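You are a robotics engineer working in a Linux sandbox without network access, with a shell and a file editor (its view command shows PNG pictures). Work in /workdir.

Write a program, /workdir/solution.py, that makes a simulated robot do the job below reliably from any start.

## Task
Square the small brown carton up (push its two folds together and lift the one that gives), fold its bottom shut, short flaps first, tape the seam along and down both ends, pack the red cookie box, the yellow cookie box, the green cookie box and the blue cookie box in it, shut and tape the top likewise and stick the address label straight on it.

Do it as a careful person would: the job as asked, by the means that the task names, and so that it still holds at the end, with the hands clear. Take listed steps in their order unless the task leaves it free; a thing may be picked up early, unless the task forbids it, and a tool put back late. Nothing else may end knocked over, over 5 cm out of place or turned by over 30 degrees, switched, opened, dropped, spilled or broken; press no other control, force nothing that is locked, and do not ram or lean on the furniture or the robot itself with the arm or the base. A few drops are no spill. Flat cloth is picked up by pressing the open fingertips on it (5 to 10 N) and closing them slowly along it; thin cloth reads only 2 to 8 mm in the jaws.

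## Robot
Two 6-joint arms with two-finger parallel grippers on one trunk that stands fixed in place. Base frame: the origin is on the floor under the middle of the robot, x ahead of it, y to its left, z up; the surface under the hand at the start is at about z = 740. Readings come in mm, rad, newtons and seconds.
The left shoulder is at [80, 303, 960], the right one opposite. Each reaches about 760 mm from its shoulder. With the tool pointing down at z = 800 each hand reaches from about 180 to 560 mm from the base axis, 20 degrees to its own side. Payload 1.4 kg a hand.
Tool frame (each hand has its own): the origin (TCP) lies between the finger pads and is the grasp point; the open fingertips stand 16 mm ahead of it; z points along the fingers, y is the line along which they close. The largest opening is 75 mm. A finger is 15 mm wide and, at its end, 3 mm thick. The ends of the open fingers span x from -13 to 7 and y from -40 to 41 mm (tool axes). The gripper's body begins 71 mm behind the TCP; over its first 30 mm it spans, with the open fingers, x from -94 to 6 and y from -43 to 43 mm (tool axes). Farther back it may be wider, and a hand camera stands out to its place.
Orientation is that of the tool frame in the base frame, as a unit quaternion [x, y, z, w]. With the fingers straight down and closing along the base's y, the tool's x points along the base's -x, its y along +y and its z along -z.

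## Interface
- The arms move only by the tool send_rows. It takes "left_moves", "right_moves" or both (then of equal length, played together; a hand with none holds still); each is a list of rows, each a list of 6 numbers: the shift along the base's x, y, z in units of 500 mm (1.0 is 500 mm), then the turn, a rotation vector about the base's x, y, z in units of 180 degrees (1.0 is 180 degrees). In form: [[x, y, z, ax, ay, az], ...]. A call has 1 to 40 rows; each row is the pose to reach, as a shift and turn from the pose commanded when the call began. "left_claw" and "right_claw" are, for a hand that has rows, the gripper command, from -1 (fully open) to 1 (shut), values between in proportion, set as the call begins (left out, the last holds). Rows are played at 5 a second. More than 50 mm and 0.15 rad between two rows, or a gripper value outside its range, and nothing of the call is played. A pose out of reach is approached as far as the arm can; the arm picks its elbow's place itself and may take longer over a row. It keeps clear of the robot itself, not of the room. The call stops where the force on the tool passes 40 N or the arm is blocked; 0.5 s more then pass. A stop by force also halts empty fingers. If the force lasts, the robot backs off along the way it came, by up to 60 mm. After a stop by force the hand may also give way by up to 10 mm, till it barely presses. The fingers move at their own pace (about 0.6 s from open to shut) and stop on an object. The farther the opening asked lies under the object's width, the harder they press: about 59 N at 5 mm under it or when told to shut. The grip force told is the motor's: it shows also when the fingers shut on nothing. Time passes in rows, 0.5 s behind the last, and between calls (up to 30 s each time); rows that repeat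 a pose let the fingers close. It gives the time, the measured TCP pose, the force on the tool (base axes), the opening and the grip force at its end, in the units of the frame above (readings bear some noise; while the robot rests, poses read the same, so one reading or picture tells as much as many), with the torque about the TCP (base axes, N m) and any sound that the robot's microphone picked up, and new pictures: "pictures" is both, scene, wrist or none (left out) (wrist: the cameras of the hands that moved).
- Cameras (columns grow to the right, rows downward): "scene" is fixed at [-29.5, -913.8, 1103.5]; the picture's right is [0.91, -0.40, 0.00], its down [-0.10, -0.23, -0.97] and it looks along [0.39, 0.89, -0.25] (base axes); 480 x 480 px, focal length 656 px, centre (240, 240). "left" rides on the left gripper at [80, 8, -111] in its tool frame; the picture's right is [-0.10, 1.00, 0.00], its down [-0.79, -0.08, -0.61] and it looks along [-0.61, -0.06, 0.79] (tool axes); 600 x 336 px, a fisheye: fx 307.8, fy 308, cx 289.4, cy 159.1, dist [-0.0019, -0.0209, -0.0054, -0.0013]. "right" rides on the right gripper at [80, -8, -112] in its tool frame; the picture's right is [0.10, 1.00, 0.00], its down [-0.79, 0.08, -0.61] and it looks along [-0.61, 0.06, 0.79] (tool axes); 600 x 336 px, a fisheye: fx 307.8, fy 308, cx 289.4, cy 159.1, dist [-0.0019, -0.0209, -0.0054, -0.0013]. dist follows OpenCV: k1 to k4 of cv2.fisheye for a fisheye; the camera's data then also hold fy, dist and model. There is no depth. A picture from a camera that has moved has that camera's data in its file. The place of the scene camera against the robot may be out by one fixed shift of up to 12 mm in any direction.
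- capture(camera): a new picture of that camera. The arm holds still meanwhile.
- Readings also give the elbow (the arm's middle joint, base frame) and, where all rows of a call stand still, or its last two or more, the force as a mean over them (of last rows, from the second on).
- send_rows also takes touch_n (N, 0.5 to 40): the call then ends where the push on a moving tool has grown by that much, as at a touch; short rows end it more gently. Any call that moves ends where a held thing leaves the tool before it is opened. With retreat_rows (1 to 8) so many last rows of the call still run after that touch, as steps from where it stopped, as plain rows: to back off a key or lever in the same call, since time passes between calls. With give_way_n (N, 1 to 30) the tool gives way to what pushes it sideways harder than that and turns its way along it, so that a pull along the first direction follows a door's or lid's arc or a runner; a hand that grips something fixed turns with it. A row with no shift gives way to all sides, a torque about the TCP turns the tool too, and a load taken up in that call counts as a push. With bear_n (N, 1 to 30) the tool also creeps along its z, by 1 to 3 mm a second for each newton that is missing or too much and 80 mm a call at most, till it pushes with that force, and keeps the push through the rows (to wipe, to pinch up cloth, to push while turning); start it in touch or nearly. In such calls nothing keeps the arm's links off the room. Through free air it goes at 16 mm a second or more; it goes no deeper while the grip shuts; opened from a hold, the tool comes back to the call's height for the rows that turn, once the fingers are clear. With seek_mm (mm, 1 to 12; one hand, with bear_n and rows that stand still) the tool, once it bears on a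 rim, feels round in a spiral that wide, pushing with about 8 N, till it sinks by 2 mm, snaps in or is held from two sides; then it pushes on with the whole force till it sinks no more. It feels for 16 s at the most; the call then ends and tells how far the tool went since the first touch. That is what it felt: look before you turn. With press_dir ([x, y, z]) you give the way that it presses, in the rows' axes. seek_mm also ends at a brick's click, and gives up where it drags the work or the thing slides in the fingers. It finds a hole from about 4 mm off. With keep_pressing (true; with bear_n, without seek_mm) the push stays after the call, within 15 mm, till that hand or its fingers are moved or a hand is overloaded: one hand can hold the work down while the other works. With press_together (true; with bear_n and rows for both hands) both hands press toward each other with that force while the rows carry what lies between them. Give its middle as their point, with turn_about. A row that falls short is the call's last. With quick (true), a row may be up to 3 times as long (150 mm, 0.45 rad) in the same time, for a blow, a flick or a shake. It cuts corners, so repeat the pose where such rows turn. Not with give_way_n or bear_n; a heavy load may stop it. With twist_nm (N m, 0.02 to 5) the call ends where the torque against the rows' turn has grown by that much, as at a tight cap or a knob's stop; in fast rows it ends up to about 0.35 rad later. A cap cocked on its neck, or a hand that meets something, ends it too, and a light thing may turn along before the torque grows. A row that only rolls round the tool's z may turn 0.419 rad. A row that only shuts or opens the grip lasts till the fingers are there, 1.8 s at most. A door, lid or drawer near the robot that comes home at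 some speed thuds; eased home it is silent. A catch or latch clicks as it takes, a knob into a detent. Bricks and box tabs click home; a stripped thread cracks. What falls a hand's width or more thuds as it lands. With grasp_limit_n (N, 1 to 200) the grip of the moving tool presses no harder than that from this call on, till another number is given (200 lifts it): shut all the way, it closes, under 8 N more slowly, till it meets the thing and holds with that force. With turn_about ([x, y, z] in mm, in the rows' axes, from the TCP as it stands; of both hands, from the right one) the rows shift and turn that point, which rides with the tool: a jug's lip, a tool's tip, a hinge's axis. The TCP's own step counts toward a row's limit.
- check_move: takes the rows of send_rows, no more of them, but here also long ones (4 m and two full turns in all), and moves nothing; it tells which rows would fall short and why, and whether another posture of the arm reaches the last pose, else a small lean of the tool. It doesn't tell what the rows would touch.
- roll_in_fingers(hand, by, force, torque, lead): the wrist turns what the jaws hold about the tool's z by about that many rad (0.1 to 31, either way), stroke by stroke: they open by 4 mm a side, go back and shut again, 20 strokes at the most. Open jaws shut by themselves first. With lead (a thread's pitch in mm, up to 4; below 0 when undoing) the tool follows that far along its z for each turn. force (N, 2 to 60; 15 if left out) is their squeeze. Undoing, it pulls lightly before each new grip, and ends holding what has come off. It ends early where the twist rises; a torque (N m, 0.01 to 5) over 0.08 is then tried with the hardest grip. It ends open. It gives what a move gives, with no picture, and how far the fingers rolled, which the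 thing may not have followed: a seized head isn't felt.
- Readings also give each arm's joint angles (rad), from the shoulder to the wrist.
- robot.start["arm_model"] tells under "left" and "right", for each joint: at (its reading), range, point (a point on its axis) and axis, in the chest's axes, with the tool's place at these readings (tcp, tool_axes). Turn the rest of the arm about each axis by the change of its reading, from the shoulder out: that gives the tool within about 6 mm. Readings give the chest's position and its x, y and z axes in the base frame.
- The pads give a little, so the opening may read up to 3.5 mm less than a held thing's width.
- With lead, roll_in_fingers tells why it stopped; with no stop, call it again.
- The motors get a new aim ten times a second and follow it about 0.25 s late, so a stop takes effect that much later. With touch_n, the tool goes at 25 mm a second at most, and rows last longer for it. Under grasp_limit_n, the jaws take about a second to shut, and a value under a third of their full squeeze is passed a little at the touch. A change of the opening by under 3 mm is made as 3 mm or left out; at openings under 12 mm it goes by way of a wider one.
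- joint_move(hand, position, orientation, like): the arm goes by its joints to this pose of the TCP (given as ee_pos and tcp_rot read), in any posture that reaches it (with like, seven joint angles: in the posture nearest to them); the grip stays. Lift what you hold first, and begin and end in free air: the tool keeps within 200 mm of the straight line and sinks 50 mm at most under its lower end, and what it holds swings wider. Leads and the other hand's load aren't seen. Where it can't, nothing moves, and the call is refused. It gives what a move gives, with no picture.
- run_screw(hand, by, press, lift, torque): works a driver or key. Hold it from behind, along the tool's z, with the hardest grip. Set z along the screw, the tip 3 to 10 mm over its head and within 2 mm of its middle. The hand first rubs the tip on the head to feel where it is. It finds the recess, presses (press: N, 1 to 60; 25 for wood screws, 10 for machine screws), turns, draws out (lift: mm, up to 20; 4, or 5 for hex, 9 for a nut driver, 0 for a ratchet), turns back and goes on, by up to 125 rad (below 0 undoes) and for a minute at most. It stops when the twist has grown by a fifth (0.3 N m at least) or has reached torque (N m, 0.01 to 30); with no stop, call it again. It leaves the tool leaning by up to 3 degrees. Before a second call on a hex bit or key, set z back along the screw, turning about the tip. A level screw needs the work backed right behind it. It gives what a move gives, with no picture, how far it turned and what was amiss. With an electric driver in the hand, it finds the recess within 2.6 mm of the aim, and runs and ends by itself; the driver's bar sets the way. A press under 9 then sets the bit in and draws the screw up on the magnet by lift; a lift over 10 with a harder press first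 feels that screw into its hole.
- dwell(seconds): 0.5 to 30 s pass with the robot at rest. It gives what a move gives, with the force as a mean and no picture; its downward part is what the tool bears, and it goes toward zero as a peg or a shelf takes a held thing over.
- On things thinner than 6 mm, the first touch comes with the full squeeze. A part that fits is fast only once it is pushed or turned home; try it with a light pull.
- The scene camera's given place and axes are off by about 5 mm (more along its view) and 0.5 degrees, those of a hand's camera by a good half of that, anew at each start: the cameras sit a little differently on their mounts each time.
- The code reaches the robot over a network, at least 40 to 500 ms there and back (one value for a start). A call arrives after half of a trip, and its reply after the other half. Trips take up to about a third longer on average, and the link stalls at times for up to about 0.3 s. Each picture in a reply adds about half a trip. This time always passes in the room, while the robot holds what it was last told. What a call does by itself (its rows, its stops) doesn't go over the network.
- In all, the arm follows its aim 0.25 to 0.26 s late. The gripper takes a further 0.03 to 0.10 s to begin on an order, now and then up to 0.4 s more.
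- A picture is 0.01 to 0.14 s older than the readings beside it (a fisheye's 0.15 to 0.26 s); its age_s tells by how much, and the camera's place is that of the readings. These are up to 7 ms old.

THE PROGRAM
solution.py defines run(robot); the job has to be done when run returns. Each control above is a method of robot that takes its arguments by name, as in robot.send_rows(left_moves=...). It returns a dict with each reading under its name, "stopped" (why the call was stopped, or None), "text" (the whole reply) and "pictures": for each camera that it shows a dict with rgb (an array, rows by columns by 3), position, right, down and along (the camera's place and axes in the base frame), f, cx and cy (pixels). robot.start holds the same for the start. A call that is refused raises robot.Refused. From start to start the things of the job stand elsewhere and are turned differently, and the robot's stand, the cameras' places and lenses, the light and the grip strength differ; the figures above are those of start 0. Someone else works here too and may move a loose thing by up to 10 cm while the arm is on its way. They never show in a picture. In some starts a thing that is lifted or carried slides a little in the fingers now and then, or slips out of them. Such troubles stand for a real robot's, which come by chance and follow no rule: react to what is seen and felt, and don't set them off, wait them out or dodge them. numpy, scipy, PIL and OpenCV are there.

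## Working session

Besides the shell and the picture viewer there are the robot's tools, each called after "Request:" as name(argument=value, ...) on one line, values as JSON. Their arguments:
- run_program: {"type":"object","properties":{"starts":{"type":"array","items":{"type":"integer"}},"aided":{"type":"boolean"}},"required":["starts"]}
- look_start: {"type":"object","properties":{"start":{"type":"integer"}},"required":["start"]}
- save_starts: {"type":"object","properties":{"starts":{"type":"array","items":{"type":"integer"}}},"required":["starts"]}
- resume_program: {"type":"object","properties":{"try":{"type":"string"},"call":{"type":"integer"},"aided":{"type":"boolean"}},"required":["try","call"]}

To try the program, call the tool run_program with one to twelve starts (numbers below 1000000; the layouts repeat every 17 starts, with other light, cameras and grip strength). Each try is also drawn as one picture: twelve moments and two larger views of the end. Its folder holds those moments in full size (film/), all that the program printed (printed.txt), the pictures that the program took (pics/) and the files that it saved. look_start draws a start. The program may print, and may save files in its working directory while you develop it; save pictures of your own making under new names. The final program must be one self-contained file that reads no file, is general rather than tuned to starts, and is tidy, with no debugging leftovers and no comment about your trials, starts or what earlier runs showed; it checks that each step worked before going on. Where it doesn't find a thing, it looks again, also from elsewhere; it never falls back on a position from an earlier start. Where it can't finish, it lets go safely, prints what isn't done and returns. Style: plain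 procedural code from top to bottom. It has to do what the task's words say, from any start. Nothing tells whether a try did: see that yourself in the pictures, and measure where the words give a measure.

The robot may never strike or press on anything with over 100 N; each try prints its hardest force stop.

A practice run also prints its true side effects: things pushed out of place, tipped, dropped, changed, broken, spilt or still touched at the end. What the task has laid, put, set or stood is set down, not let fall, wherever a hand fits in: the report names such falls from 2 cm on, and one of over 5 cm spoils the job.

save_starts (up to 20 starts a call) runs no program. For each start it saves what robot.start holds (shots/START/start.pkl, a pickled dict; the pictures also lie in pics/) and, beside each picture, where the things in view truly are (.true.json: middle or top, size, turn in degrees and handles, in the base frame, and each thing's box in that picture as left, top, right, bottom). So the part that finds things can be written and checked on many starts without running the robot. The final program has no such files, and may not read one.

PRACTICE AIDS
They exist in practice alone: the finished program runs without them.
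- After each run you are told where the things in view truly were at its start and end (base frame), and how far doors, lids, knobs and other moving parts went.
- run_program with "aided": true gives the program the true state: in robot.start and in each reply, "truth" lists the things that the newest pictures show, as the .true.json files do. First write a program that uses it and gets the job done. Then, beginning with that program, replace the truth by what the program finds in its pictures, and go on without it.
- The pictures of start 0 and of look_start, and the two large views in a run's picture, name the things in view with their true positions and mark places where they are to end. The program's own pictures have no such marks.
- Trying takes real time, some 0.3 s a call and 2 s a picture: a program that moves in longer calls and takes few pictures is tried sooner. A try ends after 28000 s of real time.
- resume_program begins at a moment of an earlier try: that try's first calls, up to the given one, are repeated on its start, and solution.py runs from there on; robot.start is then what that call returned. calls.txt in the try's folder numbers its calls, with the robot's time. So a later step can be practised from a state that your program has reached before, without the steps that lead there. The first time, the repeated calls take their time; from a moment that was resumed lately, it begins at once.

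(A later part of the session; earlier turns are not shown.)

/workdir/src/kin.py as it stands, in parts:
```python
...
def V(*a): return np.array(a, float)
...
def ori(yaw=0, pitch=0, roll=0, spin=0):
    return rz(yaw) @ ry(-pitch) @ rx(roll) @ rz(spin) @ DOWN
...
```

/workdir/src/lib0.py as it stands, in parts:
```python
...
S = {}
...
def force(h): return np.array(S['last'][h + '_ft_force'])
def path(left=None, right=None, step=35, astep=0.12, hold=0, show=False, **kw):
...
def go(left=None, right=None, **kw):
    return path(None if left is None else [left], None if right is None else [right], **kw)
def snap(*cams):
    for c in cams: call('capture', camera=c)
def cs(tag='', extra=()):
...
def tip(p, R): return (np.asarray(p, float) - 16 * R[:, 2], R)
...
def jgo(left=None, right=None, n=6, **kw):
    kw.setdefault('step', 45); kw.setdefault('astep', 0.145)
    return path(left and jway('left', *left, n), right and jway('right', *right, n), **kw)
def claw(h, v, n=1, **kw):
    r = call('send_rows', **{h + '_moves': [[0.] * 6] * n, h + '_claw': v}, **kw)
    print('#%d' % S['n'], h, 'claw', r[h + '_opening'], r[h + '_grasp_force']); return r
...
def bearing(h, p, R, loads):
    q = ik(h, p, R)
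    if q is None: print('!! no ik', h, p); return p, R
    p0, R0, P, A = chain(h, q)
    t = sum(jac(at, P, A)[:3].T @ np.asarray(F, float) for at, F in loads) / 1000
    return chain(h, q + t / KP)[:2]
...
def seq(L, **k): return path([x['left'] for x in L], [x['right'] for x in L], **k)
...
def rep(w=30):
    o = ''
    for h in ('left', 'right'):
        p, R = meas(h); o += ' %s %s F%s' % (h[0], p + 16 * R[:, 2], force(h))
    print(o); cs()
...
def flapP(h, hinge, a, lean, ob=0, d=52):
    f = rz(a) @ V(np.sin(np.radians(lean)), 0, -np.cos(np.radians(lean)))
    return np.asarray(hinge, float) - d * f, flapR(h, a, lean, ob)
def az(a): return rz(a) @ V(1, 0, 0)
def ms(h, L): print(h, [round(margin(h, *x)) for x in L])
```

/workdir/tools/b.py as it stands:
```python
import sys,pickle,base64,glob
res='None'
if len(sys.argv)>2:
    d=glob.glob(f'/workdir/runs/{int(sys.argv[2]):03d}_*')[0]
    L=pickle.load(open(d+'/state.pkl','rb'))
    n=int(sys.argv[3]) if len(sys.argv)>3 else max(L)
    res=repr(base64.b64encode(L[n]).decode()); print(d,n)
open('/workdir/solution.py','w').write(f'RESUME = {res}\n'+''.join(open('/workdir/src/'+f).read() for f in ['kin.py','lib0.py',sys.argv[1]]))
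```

Request:
resume_program(try="032_start0", call=23, aided=true)

```text
start 0: the program ran to its end; ended at 61 s after 17 calls; force stops 0; side effects: none; picture: runs/035_start0/film.png
truly, at the start (base frame, mm): small brown carton middle [350.0, 84.0, 741.0], turned -99.0 degrees; red cookie box middle [305.0, 311.0, 759.0], turned -77.0 degrees; small brown carton inside top [306.0, 91.0, 818.0], turned -99.0 degrees; yellow cookie box middle [413.0, 425.0, 759.0], turned -144.0 degrees; green cookie box middle [437.0, 292.0, 759.0], turned -54.0 degrees; blue cookie box middle [534.0, 454.0, 759.0], turned 179.0 degrees; address label middle [371.0, -434.0, 815.0], turned -90.0 degrees; small brown carton back bottom flap middle [239.0, -50.0, 750.0], turned to 0.0 degrees (shut 90.0, open 0.0); small brown carton back wall middle [326.0, -64.0, 750.0], turned to 178.0 degrees (shut 90.0, open 0.0); small brown carton right wall middle [322.0, -89.0, 744.0], turned to 2.0 degrees (shut 90.0, open 0.0); small brown carton front bottom flap middle [263.0, 98.0, 741.0], turned to 0.0 degrees (shut 90.0, open 0.0); small brown carton left bottom flap middle [271.0, 122.0, 748.0], turned to 0.0 degrees (shut 90.0, open 0.0); small brown carton left wall middle [354.0, 108.0, 748.0], turned to 2.0 degrees (shut 90.0, open 0.0); small brown carton back top flap middle [413.0, -78.0, 750.0], turned to 0.0 degrees (shut 90.0, open 0.0); small brown carton right top flap middle [405.0, -103.0, 744.0], turned to -0.0 degrees (shut 90.0, open 0.0); small brown carton front top flap middle [437.0, 70.0, 741.0], turned to 0.0 degrees (shut 90.0, open 0.0)
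truly, at the end (base frame, mm): small brown carton middle [393.0, 5.0, 741.0], turned -89.0 degrees; red cookie box middle [305.0, 311.0, 759.0], turned -77.0 degrees; yellow cookie box middle [413.0, 425.0, 759.0], turned -144.0 degrees; green cookie box middle [437.0, 292.0, 759.0], turned -54.0 degrees; blue cookie box middle [534.0, 454.0, 759.0], turned 179.0 degrees; address label middle [371.0, -434.0, 815.0], turned -90.0 degrees; small brown carton back wall middle [394.0, -14.0, 894.0], turned to 97.1 degrees (shut 90.0, open 0.0); small brown carton back bottom flap middle [306.0, -15.0, 894.0], turned to -0.7 degrees (shut 90.0, open 0.0); small brown carton left wall middle [392.0, 97.0, 818.0], turned to 82.9 degrees (shut 90.0, open 0.0); small brown carton left bottom flap middle [308.0, 96.0, 818.0], turned to 0.0 degrees (shut 90.0, open 0.0); small brown carton left top flap middle [477.0, 98.0, 818.0], turned to 0.0 degrees (shut 90.0, open 0.0); small brown carton back top flap middle [481.0, -12.0, 894.0], turned to 0.0 degrees (shut 90.0, open 0.0); small brown carton right wall middle [395.0, -106.0, 817.0], turned to 82.9 degrees (shut 90.0, open 0.0); small brown carton right bottom flap middle [310.0, -107.0, 817.0], turned to -0.0 degrees (shut 90.0, open 0.0); small brown carton right top flap middle [479.0, -105.0, 817.0], turned to -0.0 degrees (shut 90.0, open 0.0); small brown carton front bottom flap middle [305.0, 4.0, 742.0], turned to 0.0 degrees (shut 90.0, open 0.0)
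truly, parts that move: small brown carton back bottom flap turns from 90 (shut) to 0 (open) degrees: 0 at the start, -0.7 to 0 on the way, -0.7 at the end; small brown carton back wall turns from 90 (shut) to 0 (open) degrees: 178 at the start, 96.8 to 178 on the way, 97.1 at the end; small brown carton right wall turns from 90 (shut) to 0 (open) degrees: 2 at the start, 2 to 83.2 on the way, 82.9 at the end; small brown carton front bottom flap turns from 90 (shut) to 0 (open) degrees: 0 at the start, 0 to 0 on the way, 0 at the end; small brown carton left bottom flap turns from 90 (shut) to 0 (open) degrees: 0 at the start, 0 to 0 on the way, 0 at the end; small brown carton left wall turns from 90 (shut) to 0 (open) degrees: 2 at the start, 2 to 83.2 on the way, 82.9 at the end; small brown carton back top flap turns from 90 (shut) to 0 (open) degrees: 0 at the start, 0 to 0 on the way, 0 at the end; small brown carton right top flap turns from 90 (shut) to 0 (open) degrees: -0 at the start, -0 to -0 on the way, -0 at the end
0.49055858888254 [-0.   0.1  1.9  1.2  0.7 -3.1]
#33 r at [ 358.8 -130.5 1027.9] err [-56.7  72.3  37.7] [  0.9   5.6 -37.8] F [-0.8  0.2 -1. ] op 0.0
     right hand out of reach, approached as far as the arm can: row 1 (row 1: joint 6 at its end (1 is at the shoulder); short by 11.0 mm and 0.07 rad)
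#33  c [393, 5, 741] y-89 t0 th=82.9 
!! margin right -58.30379321485998 [0.  0.2 1.8 1.2 0.7 3.1]
#34 r at [ 358.6 -129.9 1027.3] err [-50.   34.1  30.2] [  1.    5.7 -37.5] F [ 0.   0.6 -0.8] op 0.0
     right hand out of reach, approached as far as the arm can: row 1 (row 1: joint 6 at its end (1 is at the shoulder); short by 12.0 mm and 0.105 rad)
#34  c [393, 5, 741] y-89 t0 th=82.9 
!! margin right -56.96575945299006 [0.1 0.2 1.8 1.2 0.7 3.1]
#35 r at [ 358.8 -129.6 1026.8] err [-42.9  -5.1  29.7] [  0.9   5.6 -37.3] F [-1.8  0.4 -1.3] op 0.0
     right hand out of reach, approached as far as the arm can: row 1 (row 1: joint 6 at its end (1 is at the shoulder); short by 9.0 mm and 0.105 rad)
#35  c [393, 5, 741] y-89 t0 th=82.9 
!! margin right -55.69495138744683 [ 0.2  0.2  1.8  1.   0.7 -3. ]
#36 r at [ 358.6 -128.7 1026.4] err [-36.2 -43.1  36.2] [  0.9   5.6 -37.3] F [-0.8 -0.2  0.3] op 0.0
     right hand out of reach, approached as far as the arm can: row 1 (row 1: joint 6 at its end (1 is at the shoulder); short by 10.0 mm and 0.105 rad)
#36  c [393, 5, 741] y-89 t0 th=82.9 
!! margin right -45.30226161977628 [ 0.4  0.2  1.9  0.8  0.7 -2.9]
#37 r at [ 358.3 -126.1 1025.8] err [-30.  -77.6  49.3] [  0.8   5.6 -36.8] F [-1.1 -0.3  0.3] op 0.0
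     right hand out of reach, approached as far as the arm can: row 1 (row 1: joint 6 at its end (1 is at the shoulder); short by 8.0 mm and 0.07 rad)
#37  c [393, 5, 741] y-89 t0 th=82.9 
!! margin right -36.611067979469325 [ 0.5  0.2  2.   0.6  0.7 -2.7]
#38 r at [ 360.4 -123.4 1027. ] err [ -21.8 -109.1   70.6] [  1.3   5.2 -36.4] F [ 0.1 -1.2  0. ] op 0.0
     right hand out of reach, approached as far as the arm can: row 1 (row 1: joint 6 at its end (1 is at the shoulder); short by 8.0 mm and 0.052 rad)
#38  c [393, 5, 741] y-89 t0 th=82.9 
!! margin right -32.31628669796677 [ 0.5  0.2  2.   0.5  0.7 -2.6]
#39 r at [ 361.2 -117.5 1024.8] err [ -17.7 -121.9   83.2] [  1.3   5.3 -35.5] F [-1.1 -0.4 -1.2] op 0.0
     right hand out of reach, approached as far as the arm can: row 1 (row 1: joint 6 at its end (1 is at the shoulder); short by 6.0 mm and 0.035 rad)
#39  c [393, 5, 741] y-89 t0 th=82.9 
calls 40
```

```bash
cd /workdir && head -30 runs/035_start0/printed.txt | cut -c1-200; python3 tools/v.py -c 3 -s 1
```

```text
#25 r at [241.3 -32.4 944.2] err [ 0.3  1.6 -0.8] [ 0.4  0.9 -0.4] F [-1.1  0.6  0. ] op 75.0
#26 r at [288.5 -17.8 916.8] err [-2.5 -3.8 -8.2] [-0.9  0.2  0.1] F [-1.   0.2 -1.7] op 75.0
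#26  c [382, 4, 743] y-89 t1 th=83.1 
#27 right claw 0.0 30.4
#27  c [393, 5, 741] y-89 t0 th=82.9 
[ 0.4 -0.8 -1.4]
#28 r at [294.7 -15.6 949.1] err [-1.8 -1.6 -5.9] [-0.7 -0.1 -0.2] F [-0.4  0.4 -1. ] op 0.0
#28  c [393, 5, 741] y-89 t0 th=82.9 
#29 r at [300.4 -15.5 978.7] err [-1.5 -1.5 -6.3] [-0.7 -0.1 -0.2] F [-0.1  0.1 -1.2] op 0.0
#29  c [393, 5, 741] y-89 t0 th=82.9 
#30 r at [ 310.   -14.2 1028.7] err [-1.  -0.2 -6.3] [-0.7  0.  -0.2] F [ 0.2 -0.2 -1.3] op 0.0
#30  c [393, 5, 741] y-89 t0 th=82.9 
right [47, 33, 10, -22, -58, -36]
!! margin right -57.91866201531894 [-0.   0.   1.8  1.2  0.7 -3.1]
#32 r at [ 358.9 -130.8 1028.2] err [-56.8  73.5   1.2] [  1.    5.5 -37.9] F [-0.7 -0.2 -0.5] op 0.0
     right hand out of reach, approached as far as the arm can: row 11 (row 11: joint 6 at its end (1 is at the shoulder); short by 13.0 mm and 0.087 rad)
#32  c [393, 5, 741] y-89 t0 th=82.9 
!! margin right -60.49055858888254 [-0.   0.1  1.9  1.2  0.7 -3.1]
#33 r at [ 358.8 -130.5 1027.9] err [-56.7  72.3  37.7] [  0.9   5.6 -37.8] F [-0.8  0.2 -1. ] op 0.0
     right hand out of reach, approached as far as the arm can: row 1 (row 1: joint 6 at its end (1 is at the shoulder); short by 11.0 mm and 0.07 rad)
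#33  c [393, 5, 741] y-89 t0 th=82.9 
!! margin right -58.30379321485998 [0.  0.2 1.8 1.2 0.7 3.1]
#34 r at [ 358.6 -129.9 1027.3] err [-50.   34.1  30.2] [  1.    5.7 -37.5] F [ 0.   0.6 -0.8] op 0.0
     right hand out of reach, approached as far as the arm can: row 1 (row 1: joint 6 at its end (1 is at the shoulder); short by 12.0 mm and 0.105 rad)
#34  c [393, 5, 741] y-89 t0 th=82.9 
!! margin right -56.96575945299006 [0.1 0.2 1.8 1.2 0.7 3.1]
#35 r at [ 358.8 -129.6 1026.8] err [-42.9  -5.1  29.7] [  0.9   5.6 -37.3] F [-1.8  0.4 -1.3] op 0.0
     right hand out of reach, approached as far as the arm can: row 1 (row 1: joint 6 at its end (1 is at the shoulder); short by 9.0 mm and 0.105 rad)
#35  c [393, 5, 741] y-89 t0 th=82.9 
!! margin right -55.69495138744683 [ 0.2  0.2  1.8  1.   0.7 -3. ]
/workdir/runs/035_start0 ['036_right', '036_scene', '042_scene', '043_scene', '052_scene'] (1560, 960)
```

View /workdir/view/a.png

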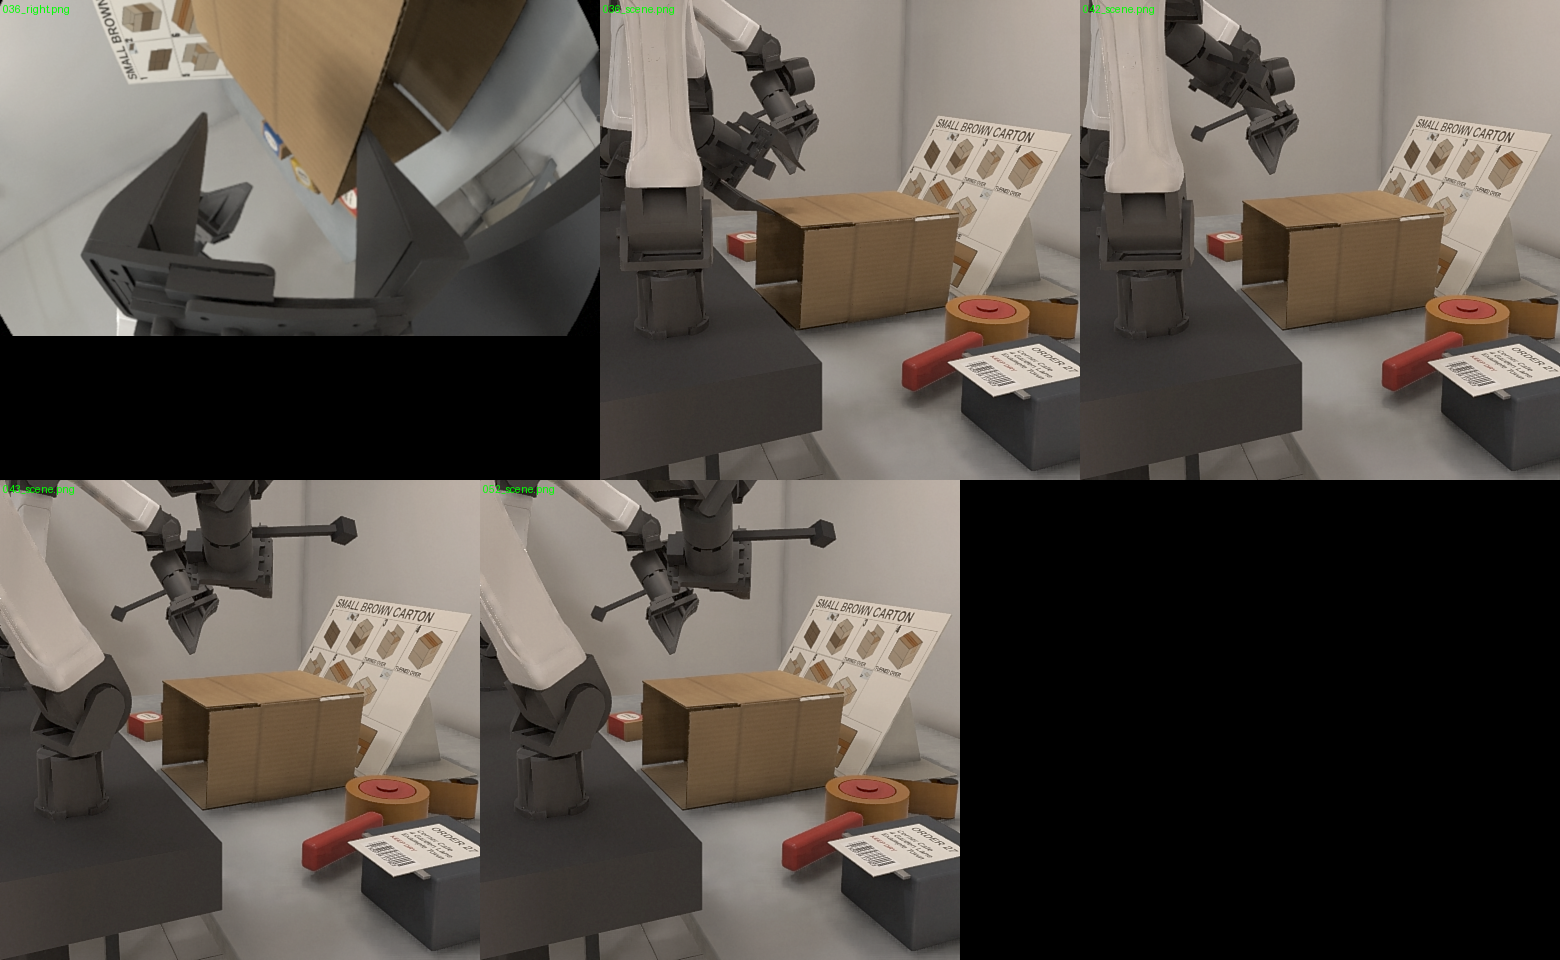

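```bash
cd /workdir && cat > src/p1.py <<'E'
def main():
    h='right'; H=V(332,-14,895)
    p,R=flapP(h,H,0,78,20,45)
    path(right=[tip(V(360,-190,960),ori(0,12,30))],right_claw=-.2)
    jgo(right=(p-60*R[:,2]+Z*0,R),show=True)
    path(right=[(p+V(0,0,-2),R)],hold=1,step=15,show=True,pictures='both'); cs()
    claw(h,1,2,grasp_limit_n=30); cs(); print(force(h))
    for dz in (30,60,110):
        go(right=(p+V(30*dz/110,0,dz),R),hold=2,step=15,show=True); cs()
    snap('scene')
    go(right=(p+V(30,0,100),R),hold=2,step=15,show=True); cs()
    for l in (60,45,30,15,0):
        P=flapP(h,H+V(30,0,110),0,l,20+(78-l)*.4,45) if 0 else flapP(h,H+V(10,0,100),0,l,20,45)
        r=go(right=P,hold=2,step=15,astep=.08,show=True); cs()
    snap('scene')
E
python3 tools/b.py p1.py 32 23
```

```text
/workdir/runs/032_start0 23
```

Request:
resume_program(try="032_start0", call=23, aided=true)

```text
start 0: the program ran to its end; ended at 61 s after 15 calls; force stops 0; side effects: none; picture: runs/036_start0/film.png
truly, at the start (base frame, mm): small brown carton middle [350.0, 84.0, 741.0], turned -99.0 degrees; red cookie box middle [305.0, 311.0, 759.0], turned -77.0 degrees; small brown carton inside top [306.0, 91.0, 818.0], turned -99.0 degrees; yellow cookie box middle [413.0, 425.0, 759.0], turned -144.0 degrees; green cookie box middle [437.0, 292.0, 759.0], turned -54.0 degrees; blue cookie box middle [534.0, 454.0, 759.0], turned 179.0 degrees; address label middle [371.0, -434.0, 815.0], turned -90.0 degrees; small brown carton back bottom flap middle [239.0, -50.0, 750.0], turned to 0.0 degrees (shut 90.0, open 0.0); small brown carton back wall middle [326.0, -64.0, 750.0], turned to 178.0 degrees (shut 90.0, open 0.0); small brown carton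 right wall middle [322.0, -89.0, 744.0], turned to 2.0 degrees (shut 90.0, open 0.0); small brown carton front bottom flap middle [263.0, 98.0, 741.0], turned to 0.0 degrees (shut 90.0, open 0.0); small brown carton left bottom flap middle [271.0, 122.0, 748.0], turned to 0.0 degrees (shut 90.0, open 0.0); small brown carton left wall middle [354.0, 108.0, 748.0], turned to 2.0 degrees (shut 90.0, open 0.0); small brown carton back top flap middle [413.0, -78.0, 750.0], turned to 0.0 degrees (shut 90.0, open 0.0); small brown carton right top flap middle [405.0, -103.0, 744.0], turned to -0.0 degrees (shut 90.0, open 0.0); small brown carton front top flap middle [437.0, 70.0, 741.0], turned to 0.0 degrees (shut 90.0, open 0.0)
truly, at the end (base frame, mm): small brown carton middle [382.0, 45.0, 741.0], turned -104.0 degrees; red cookie box middle [305.0, 311.0, 759.0], turned -77.0 degrees; yellow cookie box middle [413.0, 425.0, 759.0], turned -144.0 degrees; green cookie box middle [437.0, 292.0, 759.0], turned -54.0 degrees; blue cookie box middle [534.0, 454.0, 759.0], turned 179.0 degrees; address label middle [371.0, -434.0, 815.0], turned -90.0 degrees; small brown carton left bottom flap middle [322.0, 155.0, 818.0], turned to 0.0 degrees (shut 90.0, open 0.0); small brown carton back wall middle [378.0, 28.0, 894.0], turned to 96.7 degrees (shut 90.0, open 0.0); small brown carton left wall middle [404.0, 135.0, 818.0], turned to 83.3 degrees (shut 90.0, open 0.0); small brown carton back bottom flap middle [293.0, 49.0, 893.0], turned to 1.6 degrees (shut 90.0, open 0.0); small brown carton back top flap middle [464.0, 7.0, 894.0], turned to 0.0 degrees (shut 90.0, open 0.0); small brown carton left top flap middle [486.0, 115.0, 818.0], turned to 0.0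 degrees (shut 90.0, open 0.0); small brown carton right wall middle [356.0, -62.0, 817.0], turned to 83.3 degrees (shut 90.0, open 0.0); small brown carton right bottom flap middle [274.0, -43.0, 817.0], turned to -0.0 degrees (shut 90.0, open 0.0); small brown carton right top flap middle [439.0, -82.0, 817.0], turned to -0.0 degrees (shut 90.0, open 0.0); small brown carton front bottom flap middle [297.0, 65.0, 742.0], turned to 0.1 degrees (shut 90.0, open 0.0)
truly, parts that move: small brown carton back bottom flap turns from 90 (shut) to 0 (open) degrees: 0 at the start, 0 to 5 on the way, 1.6 at the end; small brown carton back wall turns from 90 (shut) to 0 (open) degrees: 178 at the start, 95.4 to 178 on the way, 96.7 at the end; small brown carton right wall turns from 90 (shut) to 0 (open) degrees: 2 at the start, 2 to 84.6 on the way, 83.3 at the end; small brown carton front bottom flap turns from 90 (shut) to 0 (open) degrees: 0 at the start, 0 to 0.1 on the way, 0.1 at the end; small brown carton left bottom flap turns from 90 (shut) to 0 (open) degrees: 0 at the start, 0 to 0 on the way, 0 at the end; small brown carton left wall turns from 90 (shut) to 0 (open) degrees: 2 at the start, 2 to 84.6 on the way, 83.3 at the end; small brown carton back top flap turns from 90 (shut) to 0 (open) degrees: 0 at the start, 0 to 0 on the way, 0 at the end; small brown carton right top flap turns from 90 (shut) to 0 (open) degrees: -0 at the start, -0 to -0 on the way, -0 at the end
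#25 r at [233.6 -31.9 918. ] err [0.8 2.6 1.9] [ 1.2  0.5 -0.1] F [-0.9 -0.3 -0.2] op 44.8
#26 r at [286.1 -16.3 905.3] err [-1.9 -2.3  2.9] [ 0.5 -0.2 -0.4] F [-1.7 -0.8  1.9] op 44.8
#26  c [382, 45, 741] y-104 t0 th=83.4 Bb=5 
#27 right claw 0.0 45.1
#27  c [382, 45, 741] y-104 t0 th=83.3 Bb=2 
[0.7 0.1 0.5]
#28 r at [293.6 -16.  930. ] err [-2.6 -2.  -4.4] [-0.3  0.1 -0.3] F [ 0.2  0.5 -0.3] op 0.0
#28  c [382, 45, 741] y-104 t0 th=83.3 Bb=2 
#29 r at [301.8 -16.3 959.3] err [-2.5 -2.3 -5.1] [-0.3  0.1 -0.3] F [ 0.1  0.3 -0.5] op 0.0
#29  c [382, 45, 741] y-104 t0 th=83.3 Bb=2 
#30 r at [ 316.3  -15.3 1008.7] err [-1.7 -1.3 -5.7] [-0.4  0.2 -0.3] F [-0.1 -0.4 -1.2] op 0.0
#30  c [382, 45, 741] y-104 t0 th=83.3 Bb=2 
#32 r at [ 316.9  -13.  1010.3] err [-1.1  1.   5.9] [ 0.9 -0.3 -0.3] F [-0.9  0.5  1.3] op 0.0
#32  c [382, 45, 741] y-104 t0 th=83.3 Bb=2 
#33 r at [ 302.   -14.7 1012. ] err [-1.  -0.7 -5.5] [-1.2 -0.   0.2] F [ 0.  -0.2 -1.1] op 0.0
#33  c [382, 45, 741] y-104 t0 th=83.3 Bb=2 
#34 r at [ 309.3  -15.2 1025.9] err [-0.9 -1.2 -0.9] [-0.2 -0.3  0. ] F [-0.1 -0.3 -0.5] op 0.0
#34  c [382, 45, 741] y-104 t0 th=83.3 Bb=2 
#35 r at [ 318.5  -15.1 1034.1] err [-1.  -1.1  0.1] [-0.3 -0.4  0.3] F [-1.  -1.5 -2. ] op 0.0
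#35  c [382, 45, 741] y-104 t0 th=83.3 Bb=2 
#36 r at [ 328.6  -15.1 1039.4] err [-1.8 -1.1  0.9] [-0.1 -0.5 -0.3] F [-0.9 -0.9 -2.2] op 0.0
#36  c [382, 45, 741] y-104 t0 th=83.3 Bb=2 
#37 r at [ 340.3  -14.5 1041.5] err [-1.7 -0.5  1.5] [-0.4 -0.5 -0.3] F [-2.6 -1.6 -2.3] op 0.0
#37  c [382, 45, 741] y-104 t0 th=83.3 Bb=2 
calls 38
```

```bash
cd /workdir && head -8 runs/036_start0/printed.txt | cut -c1-200; python3 tools/v.py -c 2 -s 1
```

```text
#25 r at [233.6 -31.9 918. ] err [0.8 2.6 1.9] [ 1.2  0.5 -0.1] F [-0.9 -0.3 -0.2] op 44.8
#26 r at [286.1 -16.3 905.3] err [-1.9 -2.3  2.9] [ 0.5 -0.2 -0.4] F [-1.7 -0.8  1.9] op 44.8
#26  c [382, 45, 741] y-104 t0 th=83.4 Bb=5 
#27 right claw 0.0 45.1
#27  c [382, 45, 741] y-104 t0 th=83.3 Bb=2 
[0.7 0.1 0.5]
#28 r at [293.6 -16.  930. ] err [-2.6 -2.  -4.4] [-0.3  0.1 -0.3] F [ 0.2  0.5 -0.3] op 0.0
#28  c [382, 45, 741] y-104 t0 th=83.3 Bb=2 
/workdir/runs/036_start0 ['036_right', '036_scene', '042_scene', '050_scene'] (1080, 960)
```

View /workdir/view/a.png

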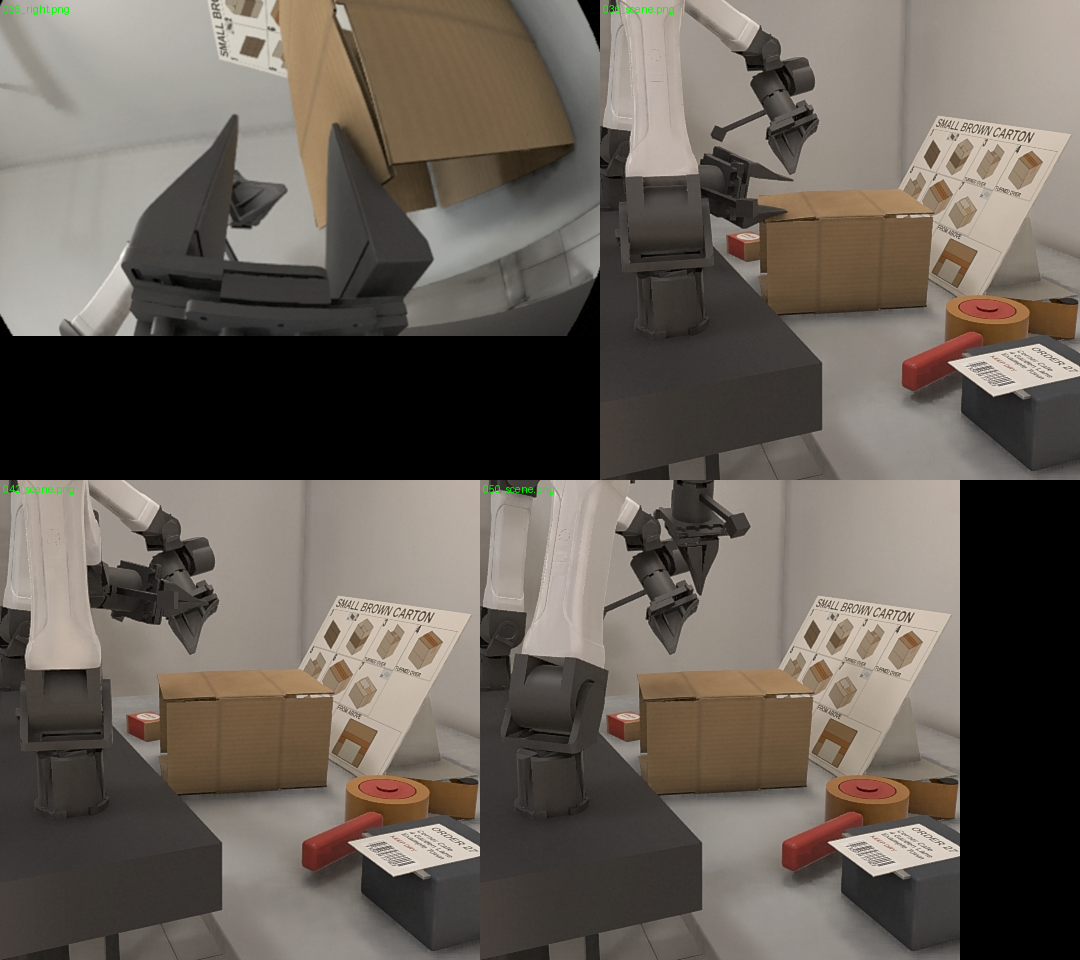

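```bash
cd /workdir && cat > src/p1.py <<'E'
def main():
    h='right'; H=V(332,-14,895)
    p,R=flapP(h,H,0,78,20,45)
    path(right=[tip(V(360,-190,1000),ori(0,12,30))],right_claw=-.2)
    jgo(right=(p-65*R[:,2]+Z*70,R),show=True); cs()
    path(right=[(p-65*R[:,2]-Z*12,R),(p+V(0,0,-6),R)],hold=1,step=15,show=True,pictures='both'); cs()
    r=claw(h,1,2,grasp_limit_n=30); cs(); print(force(h))
    if r['right_opening']<.3: return
    for dz in (30,60,110):
        go(right=(p+V(30*dz/110,0,dz),R),hold=2,step=15,show=True); cs()
    snap('scene')
    for l in (60,45,30,15,0):
        P=flapP(h,H+V(10,0,100),0,l,20,45)
        r=go(right=P,hold=2,step=15,astep=.08); cs(str(l))
    snap('scene')
E
python3 tools/b.py p1.py 32 23
```

```text
/workdir/runs/032_start0 23
```

Request:
resume_program(try="032_start0", call=23, aided=true)

```text
start 0: the program ran to its end; ended at 62 s after 14 calls; force stops 0; side effects: post carton back bottom is still touched; picture: runs/037_start0/film.png
truly, at the start (base frame, mm): small brown carton middle [350.0, 84.0, 741.0], turned -99.0 degrees; red cookie box middle [305.0, 311.0, 759.0], turned -77.0 degrees; small brown carton inside top [306.0, 91.0, 818.0], turned -99.0 degrees; yellow cookie box middle [413.0, 425.0, 759.0], turned -144.0 degrees; green cookie box middle [437.0, 292.0, 759.0], turned -54.0 degrees; blue cookie box middle [534.0, 454.0, 759.0], turned 179.0 degrees; address label middle [371.0, -434.0, 815.0], turned -90.0 degrees; small brown carton back bottom flap middle [239.0, -50.0, 750.0], turned to 0.0 degrees (shut 90.0, open 0.0); small brown carton back wall middle [326.0, -64.0, 750.0], turned to 178.0 degrees (shut 90.0, open 0.0); small brown carton right wall middle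 [322.0, -89.0, 744.0], turned to 2.0 degrees (shut 90.0, open 0.0); small brown carton front bottom flap middle [263.0, 98.0, 741.0], turned to 0.0 degrees (shut 90.0, open 0.0); small brown carton left bottom flap middle [271.0, 122.0, 748.0], turned to 0.0 degrees (shut 90.0, open 0.0); small brown carton left wall middle [354.0, 108.0, 748.0], turned to 2.0 degrees (shut 90.0, open 0.0); small brown carton back top flap middle [413.0, -78.0, 750.0], turned to 0.0 degrees (shut 90.0, open 0.0); small brown carton right top flap middle [405.0, -103.0, 744.0], turned to -0.0 degrees (shut 90.0, open 0.0); small brown carton front top flap middle [437.0, 70.0, 741.0], turned to 0.0 degrees (shut 90.0, open 0.0)
truly, at the end (base frame, mm): small brown carton middle [196.0, 23.0, 904.0], turned -90.0 degrees; red cookie box middle [305.0, 311.0, 759.0], turned -77.0 degrees; small brown carton inside top [266.0, 22.0, 957.0], turned -90.0 degrees; yellow cookie box middle [413.0, 425.0, 759.0], turned -144.0 degrees; green cookie box middle [437.0, 292.0, 759.0], turned -54.0 degrees; blue cookie box middle [534.0, 454.0, 759.0], turned 179.0 degrees; address label middle [371.0, -434.0, 815.0], turned -90.0 degrees; small brown carton back bottom flap middle [337.0, 1.0, 1009.0], turned to -1.8 degrees (shut 90.0, open 0.0); small brown carton back wall middle [347.0, 4.0, 922.0], turned to 97.6 degrees (shut 90.0, open 0.0); small brown carton right bottom flap middle [261.0, -91.0, 994.0], turned to -0.0 degrees (shut 90.0, open 0.0); small brown carton left bottom flap middle [260.0, 112.0, 1000.0], turned to 0.0 degrees (shut 90.0, open 0.0); small brown carton front bottom flap middle [185.0, 20.0, 991.0], turned to 0.0 degrees (shut 90.0, open 0.0); small brown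 carton right wall middle [272.0, -88.0, 910.0], turned to 82.4 degrees (shut 90.0, open 0.0); small brown carton left wall middle [271.0, 115.0, 916.0], turned to 82.4 degrees (shut 90.0, open 0.0); small brown carton left top flap middle [281.0, 117.0, 832.0], turned to -0.0 degrees (shut 90.0, open 0.0); small brown carton back top flap middle [357.0, 6.0, 835.0], turned to 0.0 degrees (shut 90.0, open 0.0)
truly, parts that move: small brown carton back bottom flap turns from 90 (shut) to 0 (open) degrees: 0 at the start, -7.2 to 0.6 on the way, -1.8 at the end; small brown carton back wall turns from 90 (shut) to 0 (open) degrees: 178 at the start, 96.8 to 178 on the way, 97.6 at the end; small brown carton right wall turns from 90 (shut) to 0 (open) degrees: 2 at the start, 2 to 83.2 on the way, 82.4 at the end; small brown carton front bottom flap turns from 90 (shut) to 0 (open) degrees: 0 at the start, 0 to 0 on the way, 0 at the end; small brown carton left bottom flap turns from 90 (shut) to 0 (open) degrees: 0 at the start, 0 to 0 on the way, 0 at the end; small brown carton left wall turns from 90 (shut) to 0 (open) degrees: 2 at the start, 2 to 83.2 on the way, 82.4 at the end; small brown carton back top flap turns from 90 (shut) to 0 (open) degrees: 0 at the start, 0 to 0 on the way, 0 at the end; small brown carton right top flap turns from 90 (shut) to 0 (open) degrees: -0 at the start, -0 to -0 on the way, -0 at the end
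#25 r at [228.9 -33.8 986.7] err [ 0.7  2.4 -0.4] [0.3 0.6 0.1] F [-1.7  0.2  0.4] op 44.8
#25  c [382, 4, 741] y-89 t0 th=83.2 
#26 r at [285.4 -16.5 897.2] err [-2.6 -2.5 -1.2] [-0.3  0.3 -0.2] F [-1.6 -0.6  0.8] op 44.8
#26  c [386, 6, 742] y-90 t0 th=83 
#27 right claw 2.3 30.3
#27  c [385, 11, 749] y-91 t4 th=83.1 Bb=-7 
[ 0.7 -0.2  0.8]
#28 r at [293.4 -17.3 926.1] err [-2.8 -3.3 -8.3] [-1.3  0.6 -0. ] F [ 0.2  0.5 -1.2] op 2.3
#28  c [366, 13, 771] y-91 t12 th=82.4 
#29 r at [301.4 -16.1 955.4] err [-2.9 -2.1 -9. ] [-0.8  0.7  0.1] F [-0.2  0.4 -1.9] op 2.3
#29  c [373, 15, 800] y-91 t12 th=82.4 
#30 r at [ 315.6  -15.9 1004.2] err [ -2.4  -1.9 -10.2] [-1.   0.8 -0.1] F [ 0.1  0.1 -2.6] op 2.3
#30  c [387, 15, 849] y-91 t12 th=82.4 
#32 60 c [317, 22, 829] y-90 t29 th=82.4 
#33 45 c [279, 26, 841] y-90 t43 th=82.4 
#34 30 c [245, 26, 856] y-90 t57 th=82.4 
#35 15 c [217, 26, 877] y-90 t70 th=82.4 Bb=-1 
#36 0 c [196, 23, 904] y-90 t83 th=82.4 Bb=-2 
calls 37
```

```bash
cd /workdir && python3 tools/v.py -c 2 -s 1
```

```text
/workdir/runs/037_start0 ['036_right', '036_scene', '042_scene', '049_scene'] (1080, 960)
```

View /workdir/view/a.png

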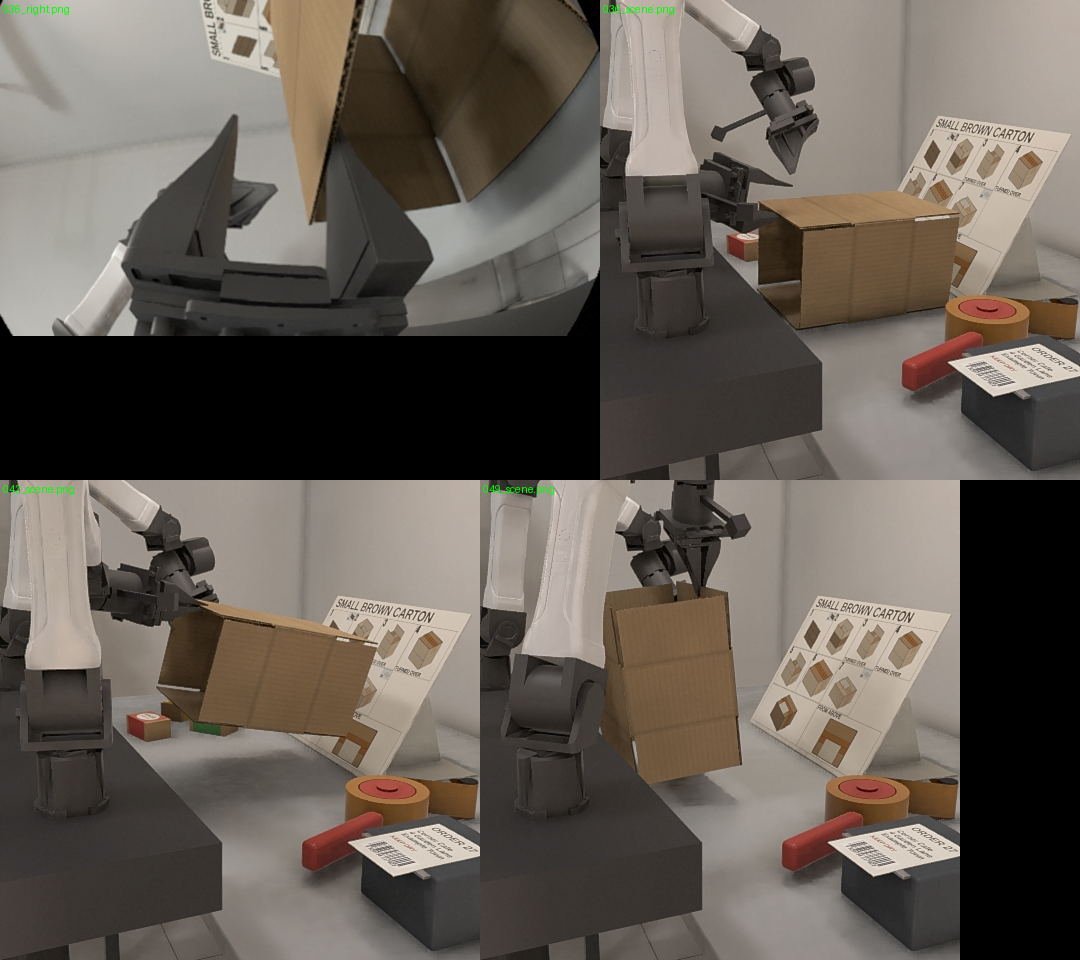

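```bash
cd /workdir
cat >> src/lib0.py <<'E'
def rad(d): return np.radians(d)
def foldtip(hinge, out, ang, r, off):
    a = rad(ang); along = Z * np.cos(a) - out * np.sin(a); nrm = out * np.cos(a) + Z * np.sin(a)
    return hinge + r * along + off * nrm, nrm
def cframe():
    T = S['T']; a = V(*T['c left wall']['centre']); b = V(*T['c right wall']['centre'])
    return (a + b) / 2, np.degrees(np.arctan2(*(b - a)[1::-1]))
E
cat > src/p1.py <<'E'
def main():
    h='right'
    Hh=V(405,-14,1000)
    path(right=[flapP(h,Hh,0,-3,25,45),flapP(h,V(405,-14,930),0,-5,25,45)],hold=1,step=15,show=True); cs()
    go(right=flapP(h,V(405,-14,913),0,-3,25,45),hold=1,step=8,show=True); cs()
    claw(h,0.2,2); cs()
    p,R=S['cmd'][h]
    go(right=(p-60*R[:,2]+Z*15,R),pictures='scene'); cs()
    c,a=cframe(); print(c,a); u=az(a); c[2]=912
    def P(ang,r=55,off=8,F=0,b=35,up=0):
        o={}
        for h,out,y in (('left',-u,a),('right',u,a+180)):
            t,n=foldtip(c+100*out,out,ang,r,off); t=t+Z*up
            o[h]=bearing(h,*tip(t,ori(y,b)),[(t,-F*n)])
        return o
    L=[P(0,55,35,up=90),P(0,55,35)]
    for h in ('left','right'): ms(h,[P(x)[h] for x in (0,45,90,135)]+[L[0][h]])
    jgo(**L[0],left_claw=1,right_claw=1); cs()
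    seq(L[1:],hold=1,pictures='scene'); rep()
    for x in (15,35,60,90,110,130,145):
        seq([P(x)],hold=2,step=8); rep()
    snap('scene')
    seq([P(120),P(90),P(70),P(60,up=60)],hold=1,step=10,pictures='both'); rep()
E
python3 tools/b.py p1.py 37 36
```

```text
/workdir/runs/037_start0 36
```

Request:
resume_program(try="037_start0", call=36, aided=true)

```text
start 0: the program ran to its end; ended at 89 s after 15 calls; force stops 0; side effects: none; picture: runs/038_start0/film.png
truly, at the start (base frame, mm): small brown carton middle [350.0, 84.0, 741.0], turned -99.0 degrees; red cookie box middle [305.0, 311.0, 759.0], turned -77.0 degrees; small brown carton inside top [306.0, 91.0, 818.0], turned -99.0 degrees; yellow cookie box middle [413.0, 425.0, 759.0], turned -144.0 degrees; green cookie box middle [437.0, 292.0, 759.0], turned -54.0 degrees; blue cookie box middle [534.0, 454.0, 759.0], turned 179.0 degrees; address label middle [371.0, -434.0, 815.0], turned -90.0 degrees; small brown carton back bottom flap middle [239.0, -50.0, 750.0], turned to 0.0 degrees (shut 90.0, open 0.0); small brown carton back wall middle [326.0, -64.0, 750.0], turned to 178.0 degrees (shut 90.0, open 0.0); small brown carton right wall middle [322.0, -89.0, 744.0], turned to 2.0 degrees (shut 90.0, open 0.0); small brown carton front bottom flap middle [263.0, 98.0, 741.0], turned to 0.0 degrees (shut 90.0, open 0.0); small brown carton left bottom flap middle [271.0, 122.0, 748.0], turned to 0.0 degrees (shut 90.0, open 0.0); small brown carton left wall middle [354.0, 108.0, 748.0], turned to 2.0 degrees (shut 90.0, open 0.0); small brown carton back top flap middle [413.0, -78.0, 750.0], turned to 0.0 degrees (shut 90.0, open 0.0); small brown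 carton right top flap middle [405.0, -103.0, 744.0], turned to -0.0 degrees (shut 90.0, open 0.0); small brown carton front top flap middle [437.0, 70.0, 741.0], turned to 0.0 degrees (shut 90.0, open 0.0)
truly, at the end (base frame, mm): small brown carton middle [271.0, -46.0, 865.0], turned -17.0 degrees; red cookie box middle [305.0, 311.0, 759.0], turned -77.0 degrees; small brown carton inside top [294.0, 27.0, 910.0], turned -17.0 degrees; address label middle [371.0, -434.0, 815.0], turned -90.0 degrees; small brown carton front bottom flap middle [271.0, -45.0, 953.0], turned to 1.0 degrees (shut 90.0, open 0.0); small brown carton left bottom flap middle [242.0, 20.0, 950.0], turned to 0.4 degrees (shut 90.0, open 0.0); small brown carton back bottom flap middle [406.0, 25.0, 953.0], turned to 0.8 degrees (shut 90.0, open 0.0); small brown carton right bottom flap middle [435.0, -41.0, 950.0], turned to 0.4 degrees (shut 90.0, open 0.0); small brown carton left wall middle [242.0, 21.0, 865.0], turned to 44.1 degrees (shut 90.0, open 0.0); small brown carton back wall middle [406.0, 25.0, 865.0], turned to 135.9 degrees (shut 90.0, open 0.0); small brown carton right wall middle [435.0, -41.0, 865.0], turned to 44.1 degrees (shut 90.0, open 0.0); small brown carton front top flap middle [271.0, -46.0, 778.0], turned to 0.1 degrees (shut 90.0, open 0.0); small brown carton left top flap middle [242.0, 21.0, 781.0], turned to 0.0 degrees (shut 90.0, open 0.0); small brown carton back top flap middle [406.0, 25.0, 778.0], turned to -0.2 degrees (shut 90.0, open 0.0); small brown carton right top flap middle [435.0, -42.0, 781.0], turned to -0.0 degrees (shut 90.0, open 0.0); red tape gun middle [444.0, -260.0, 769.0], turned 20.0 degrees
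truly, parts that move: small brown carton back bottom flap turns from 90 (shut) to 0 (open) degrees: 0 at the start, -7.2 to 5.6 on the way, 0.8 at the end; small brown carton back wall turns from 90 (shut) to 0 (open) degrees: 178 at the start, 96.8 to 178 on the way, 135.9 at the end; small brown carton right wall turns from 90 (shut) to 0 (open) degrees: 2 at the start, 2 to 83.2 on the way, 44.1 at the end; small brown carton front bottom flap turns from 90 (shut) to 0 (open) degrees: 0 at the start, -2 to 1 on the way, 1 at the end; small brown carton left bottom flap turns from 90 (shut) to 0 (open) degrees: 0 at the start, 0 to 6.3 on the way, 0.4 at the end; small brown carton left wall turns from 90 (shut) to 0 (open) degrees: 2 at the start, 2 to 83.2 on the way, 44.1 at the end; small brown carton back top flap turns from 90 (shut) to 0 (open) degrees: 0 at the start, -1.7 to 4.1 on the way, -0.2 at the end; small brown carton right top flap turns from 90 (shut) to 0 (open) degrees: -0 at the start, -0 to -0 on the way, -0 at the end
!! margin right -99.0 None
#37 r at [ 379.1  -15.8 1042. ] err [-29.8  -1.8  67.2] [-2.8 -3.7 -0.1] F [-3.6 -0.8 -3.2] op 2.3
     right hand out of reach, approached as far as the arm can: row 4 (row 4: joint 4 at its end (1 is at the shoulder); short by 14.0 mm and 0.017 rad)
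#37  c [233, 28, 909] y-90 t84 th=82.4 Bb=-2 
#38 r at [410.7  -0.7 983.9] err [ 3.3 13.3 26. ] [ 4.3 -2.4  0.3] F [0.2 1.3 5.7] op 2.3
#38  c [256, 38, 875] y-89 t92 th=82.2 Bb=6 Bt=4 
#39 right claw 30.4 0.1
#39  c [251, 38, 865] y-89 t90 th=82.1 Bt=1 
!! margin right 0.6216286571711184 [ 0.6  0.6  0.8  1.5  1.2 -0.9]
#40  c [251, 38, 865] y-89 t90 th=82.1 Bt=1 
[327.   29.5 865. ] -88.87116520333936
left [28, 35, 46, 54, 4]
right [33, 38, 48, 57, 9]
#41  c [251, 38, 865] y-89 t90 th=82.1 
 l [324.6 164.6 967. ] F[1.3 0.3 0.7] r [ 331.2 -104.1  966.1] F[1.2 0.2 0.3]
#42  c [251, 38, 865] y-89 t90 th=82.1 
 l [322.8 131.4 965.4] F[-0.7  1.6 -0.4] r [325.3 -72.4 963.4] F[-2.4 -3.4  0. ]
#43  c [243, 40, 865] y-77 t90 th=71.8 Lb=6 Rb=6 
 l [324.3 110.1 961. ] F[-0.7  1.3  0.9] r [324.9 -50.9 959.4] F[-1.6 -1.9 -0.6]
#44  c [249, 43, 865] y-53 t90 th=44.9 Bb=-2 Fb=-2 Lb=5 Rb=5 
 l [326.8  89.8 953.9] F[-0.8  2.7  2.7] r [332.2 -30.4 952.7] F[ 0.3 -2.   1.4]
#45  c [253, 52, 865] y-42 t90 th=27.4 Bb=-2 Fb=-2 Lb=4 Rb=3 
 l [328.6  76.8 926.4] F[0.  1.6 0.5] r [334.8 -16.6 929.3] F[ 0.7 -1.5  1.8]
#46  c [257, 66, 865] y-41 t90 th=13.7 Fb=-1 Lb=2 Rb=2 
 l [331.1  75.2 909. ] F[0.4 0.7 1.2] r [334.6 -15.3 909.8] F[ 0.9 -1.4  1.6]
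#47  c [256, 64, 865] y-37 t90 th=10.5 Ft=-1 Lb=1 Rb=1 
 l [332.1  77.6 895.4] F[0.2 0.1 3.7] r [334.9 -17.9 894. ] F[ 0.8 -0.1  2.3]
#48  c [255, 63, 865] y-35 t90 th=8.2 Bt=-2 Ft=-1 Lb=1 
 l [330.2  87.3 880.2] F[ 0.5 -0.7  2.3] r [333.8 -27.6 880.7] F[0.6 0.2 0.7]
#49  c [254, 62, 865] y-35 t90 th=8.1 Bt=-1 Lb=1 
 l [ 324.8   86.  1000.7] F[-0.8  0.  -0.9] r [328.4 -25.8 999.2] F[-1.   0.9 -1.2]
#51  c [271, -46, 865] y-17 t90 th=44.1 Fb=1 
calls 51
```

```bash
cd /workdir && python3 tools/v.py -c 3 -s .9
```

```text
/workdir/runs/038_start0 ['056_scene', '058_scene', '068_scene', '069_left', '069_right', '069_scene'] (1512, 864)
```

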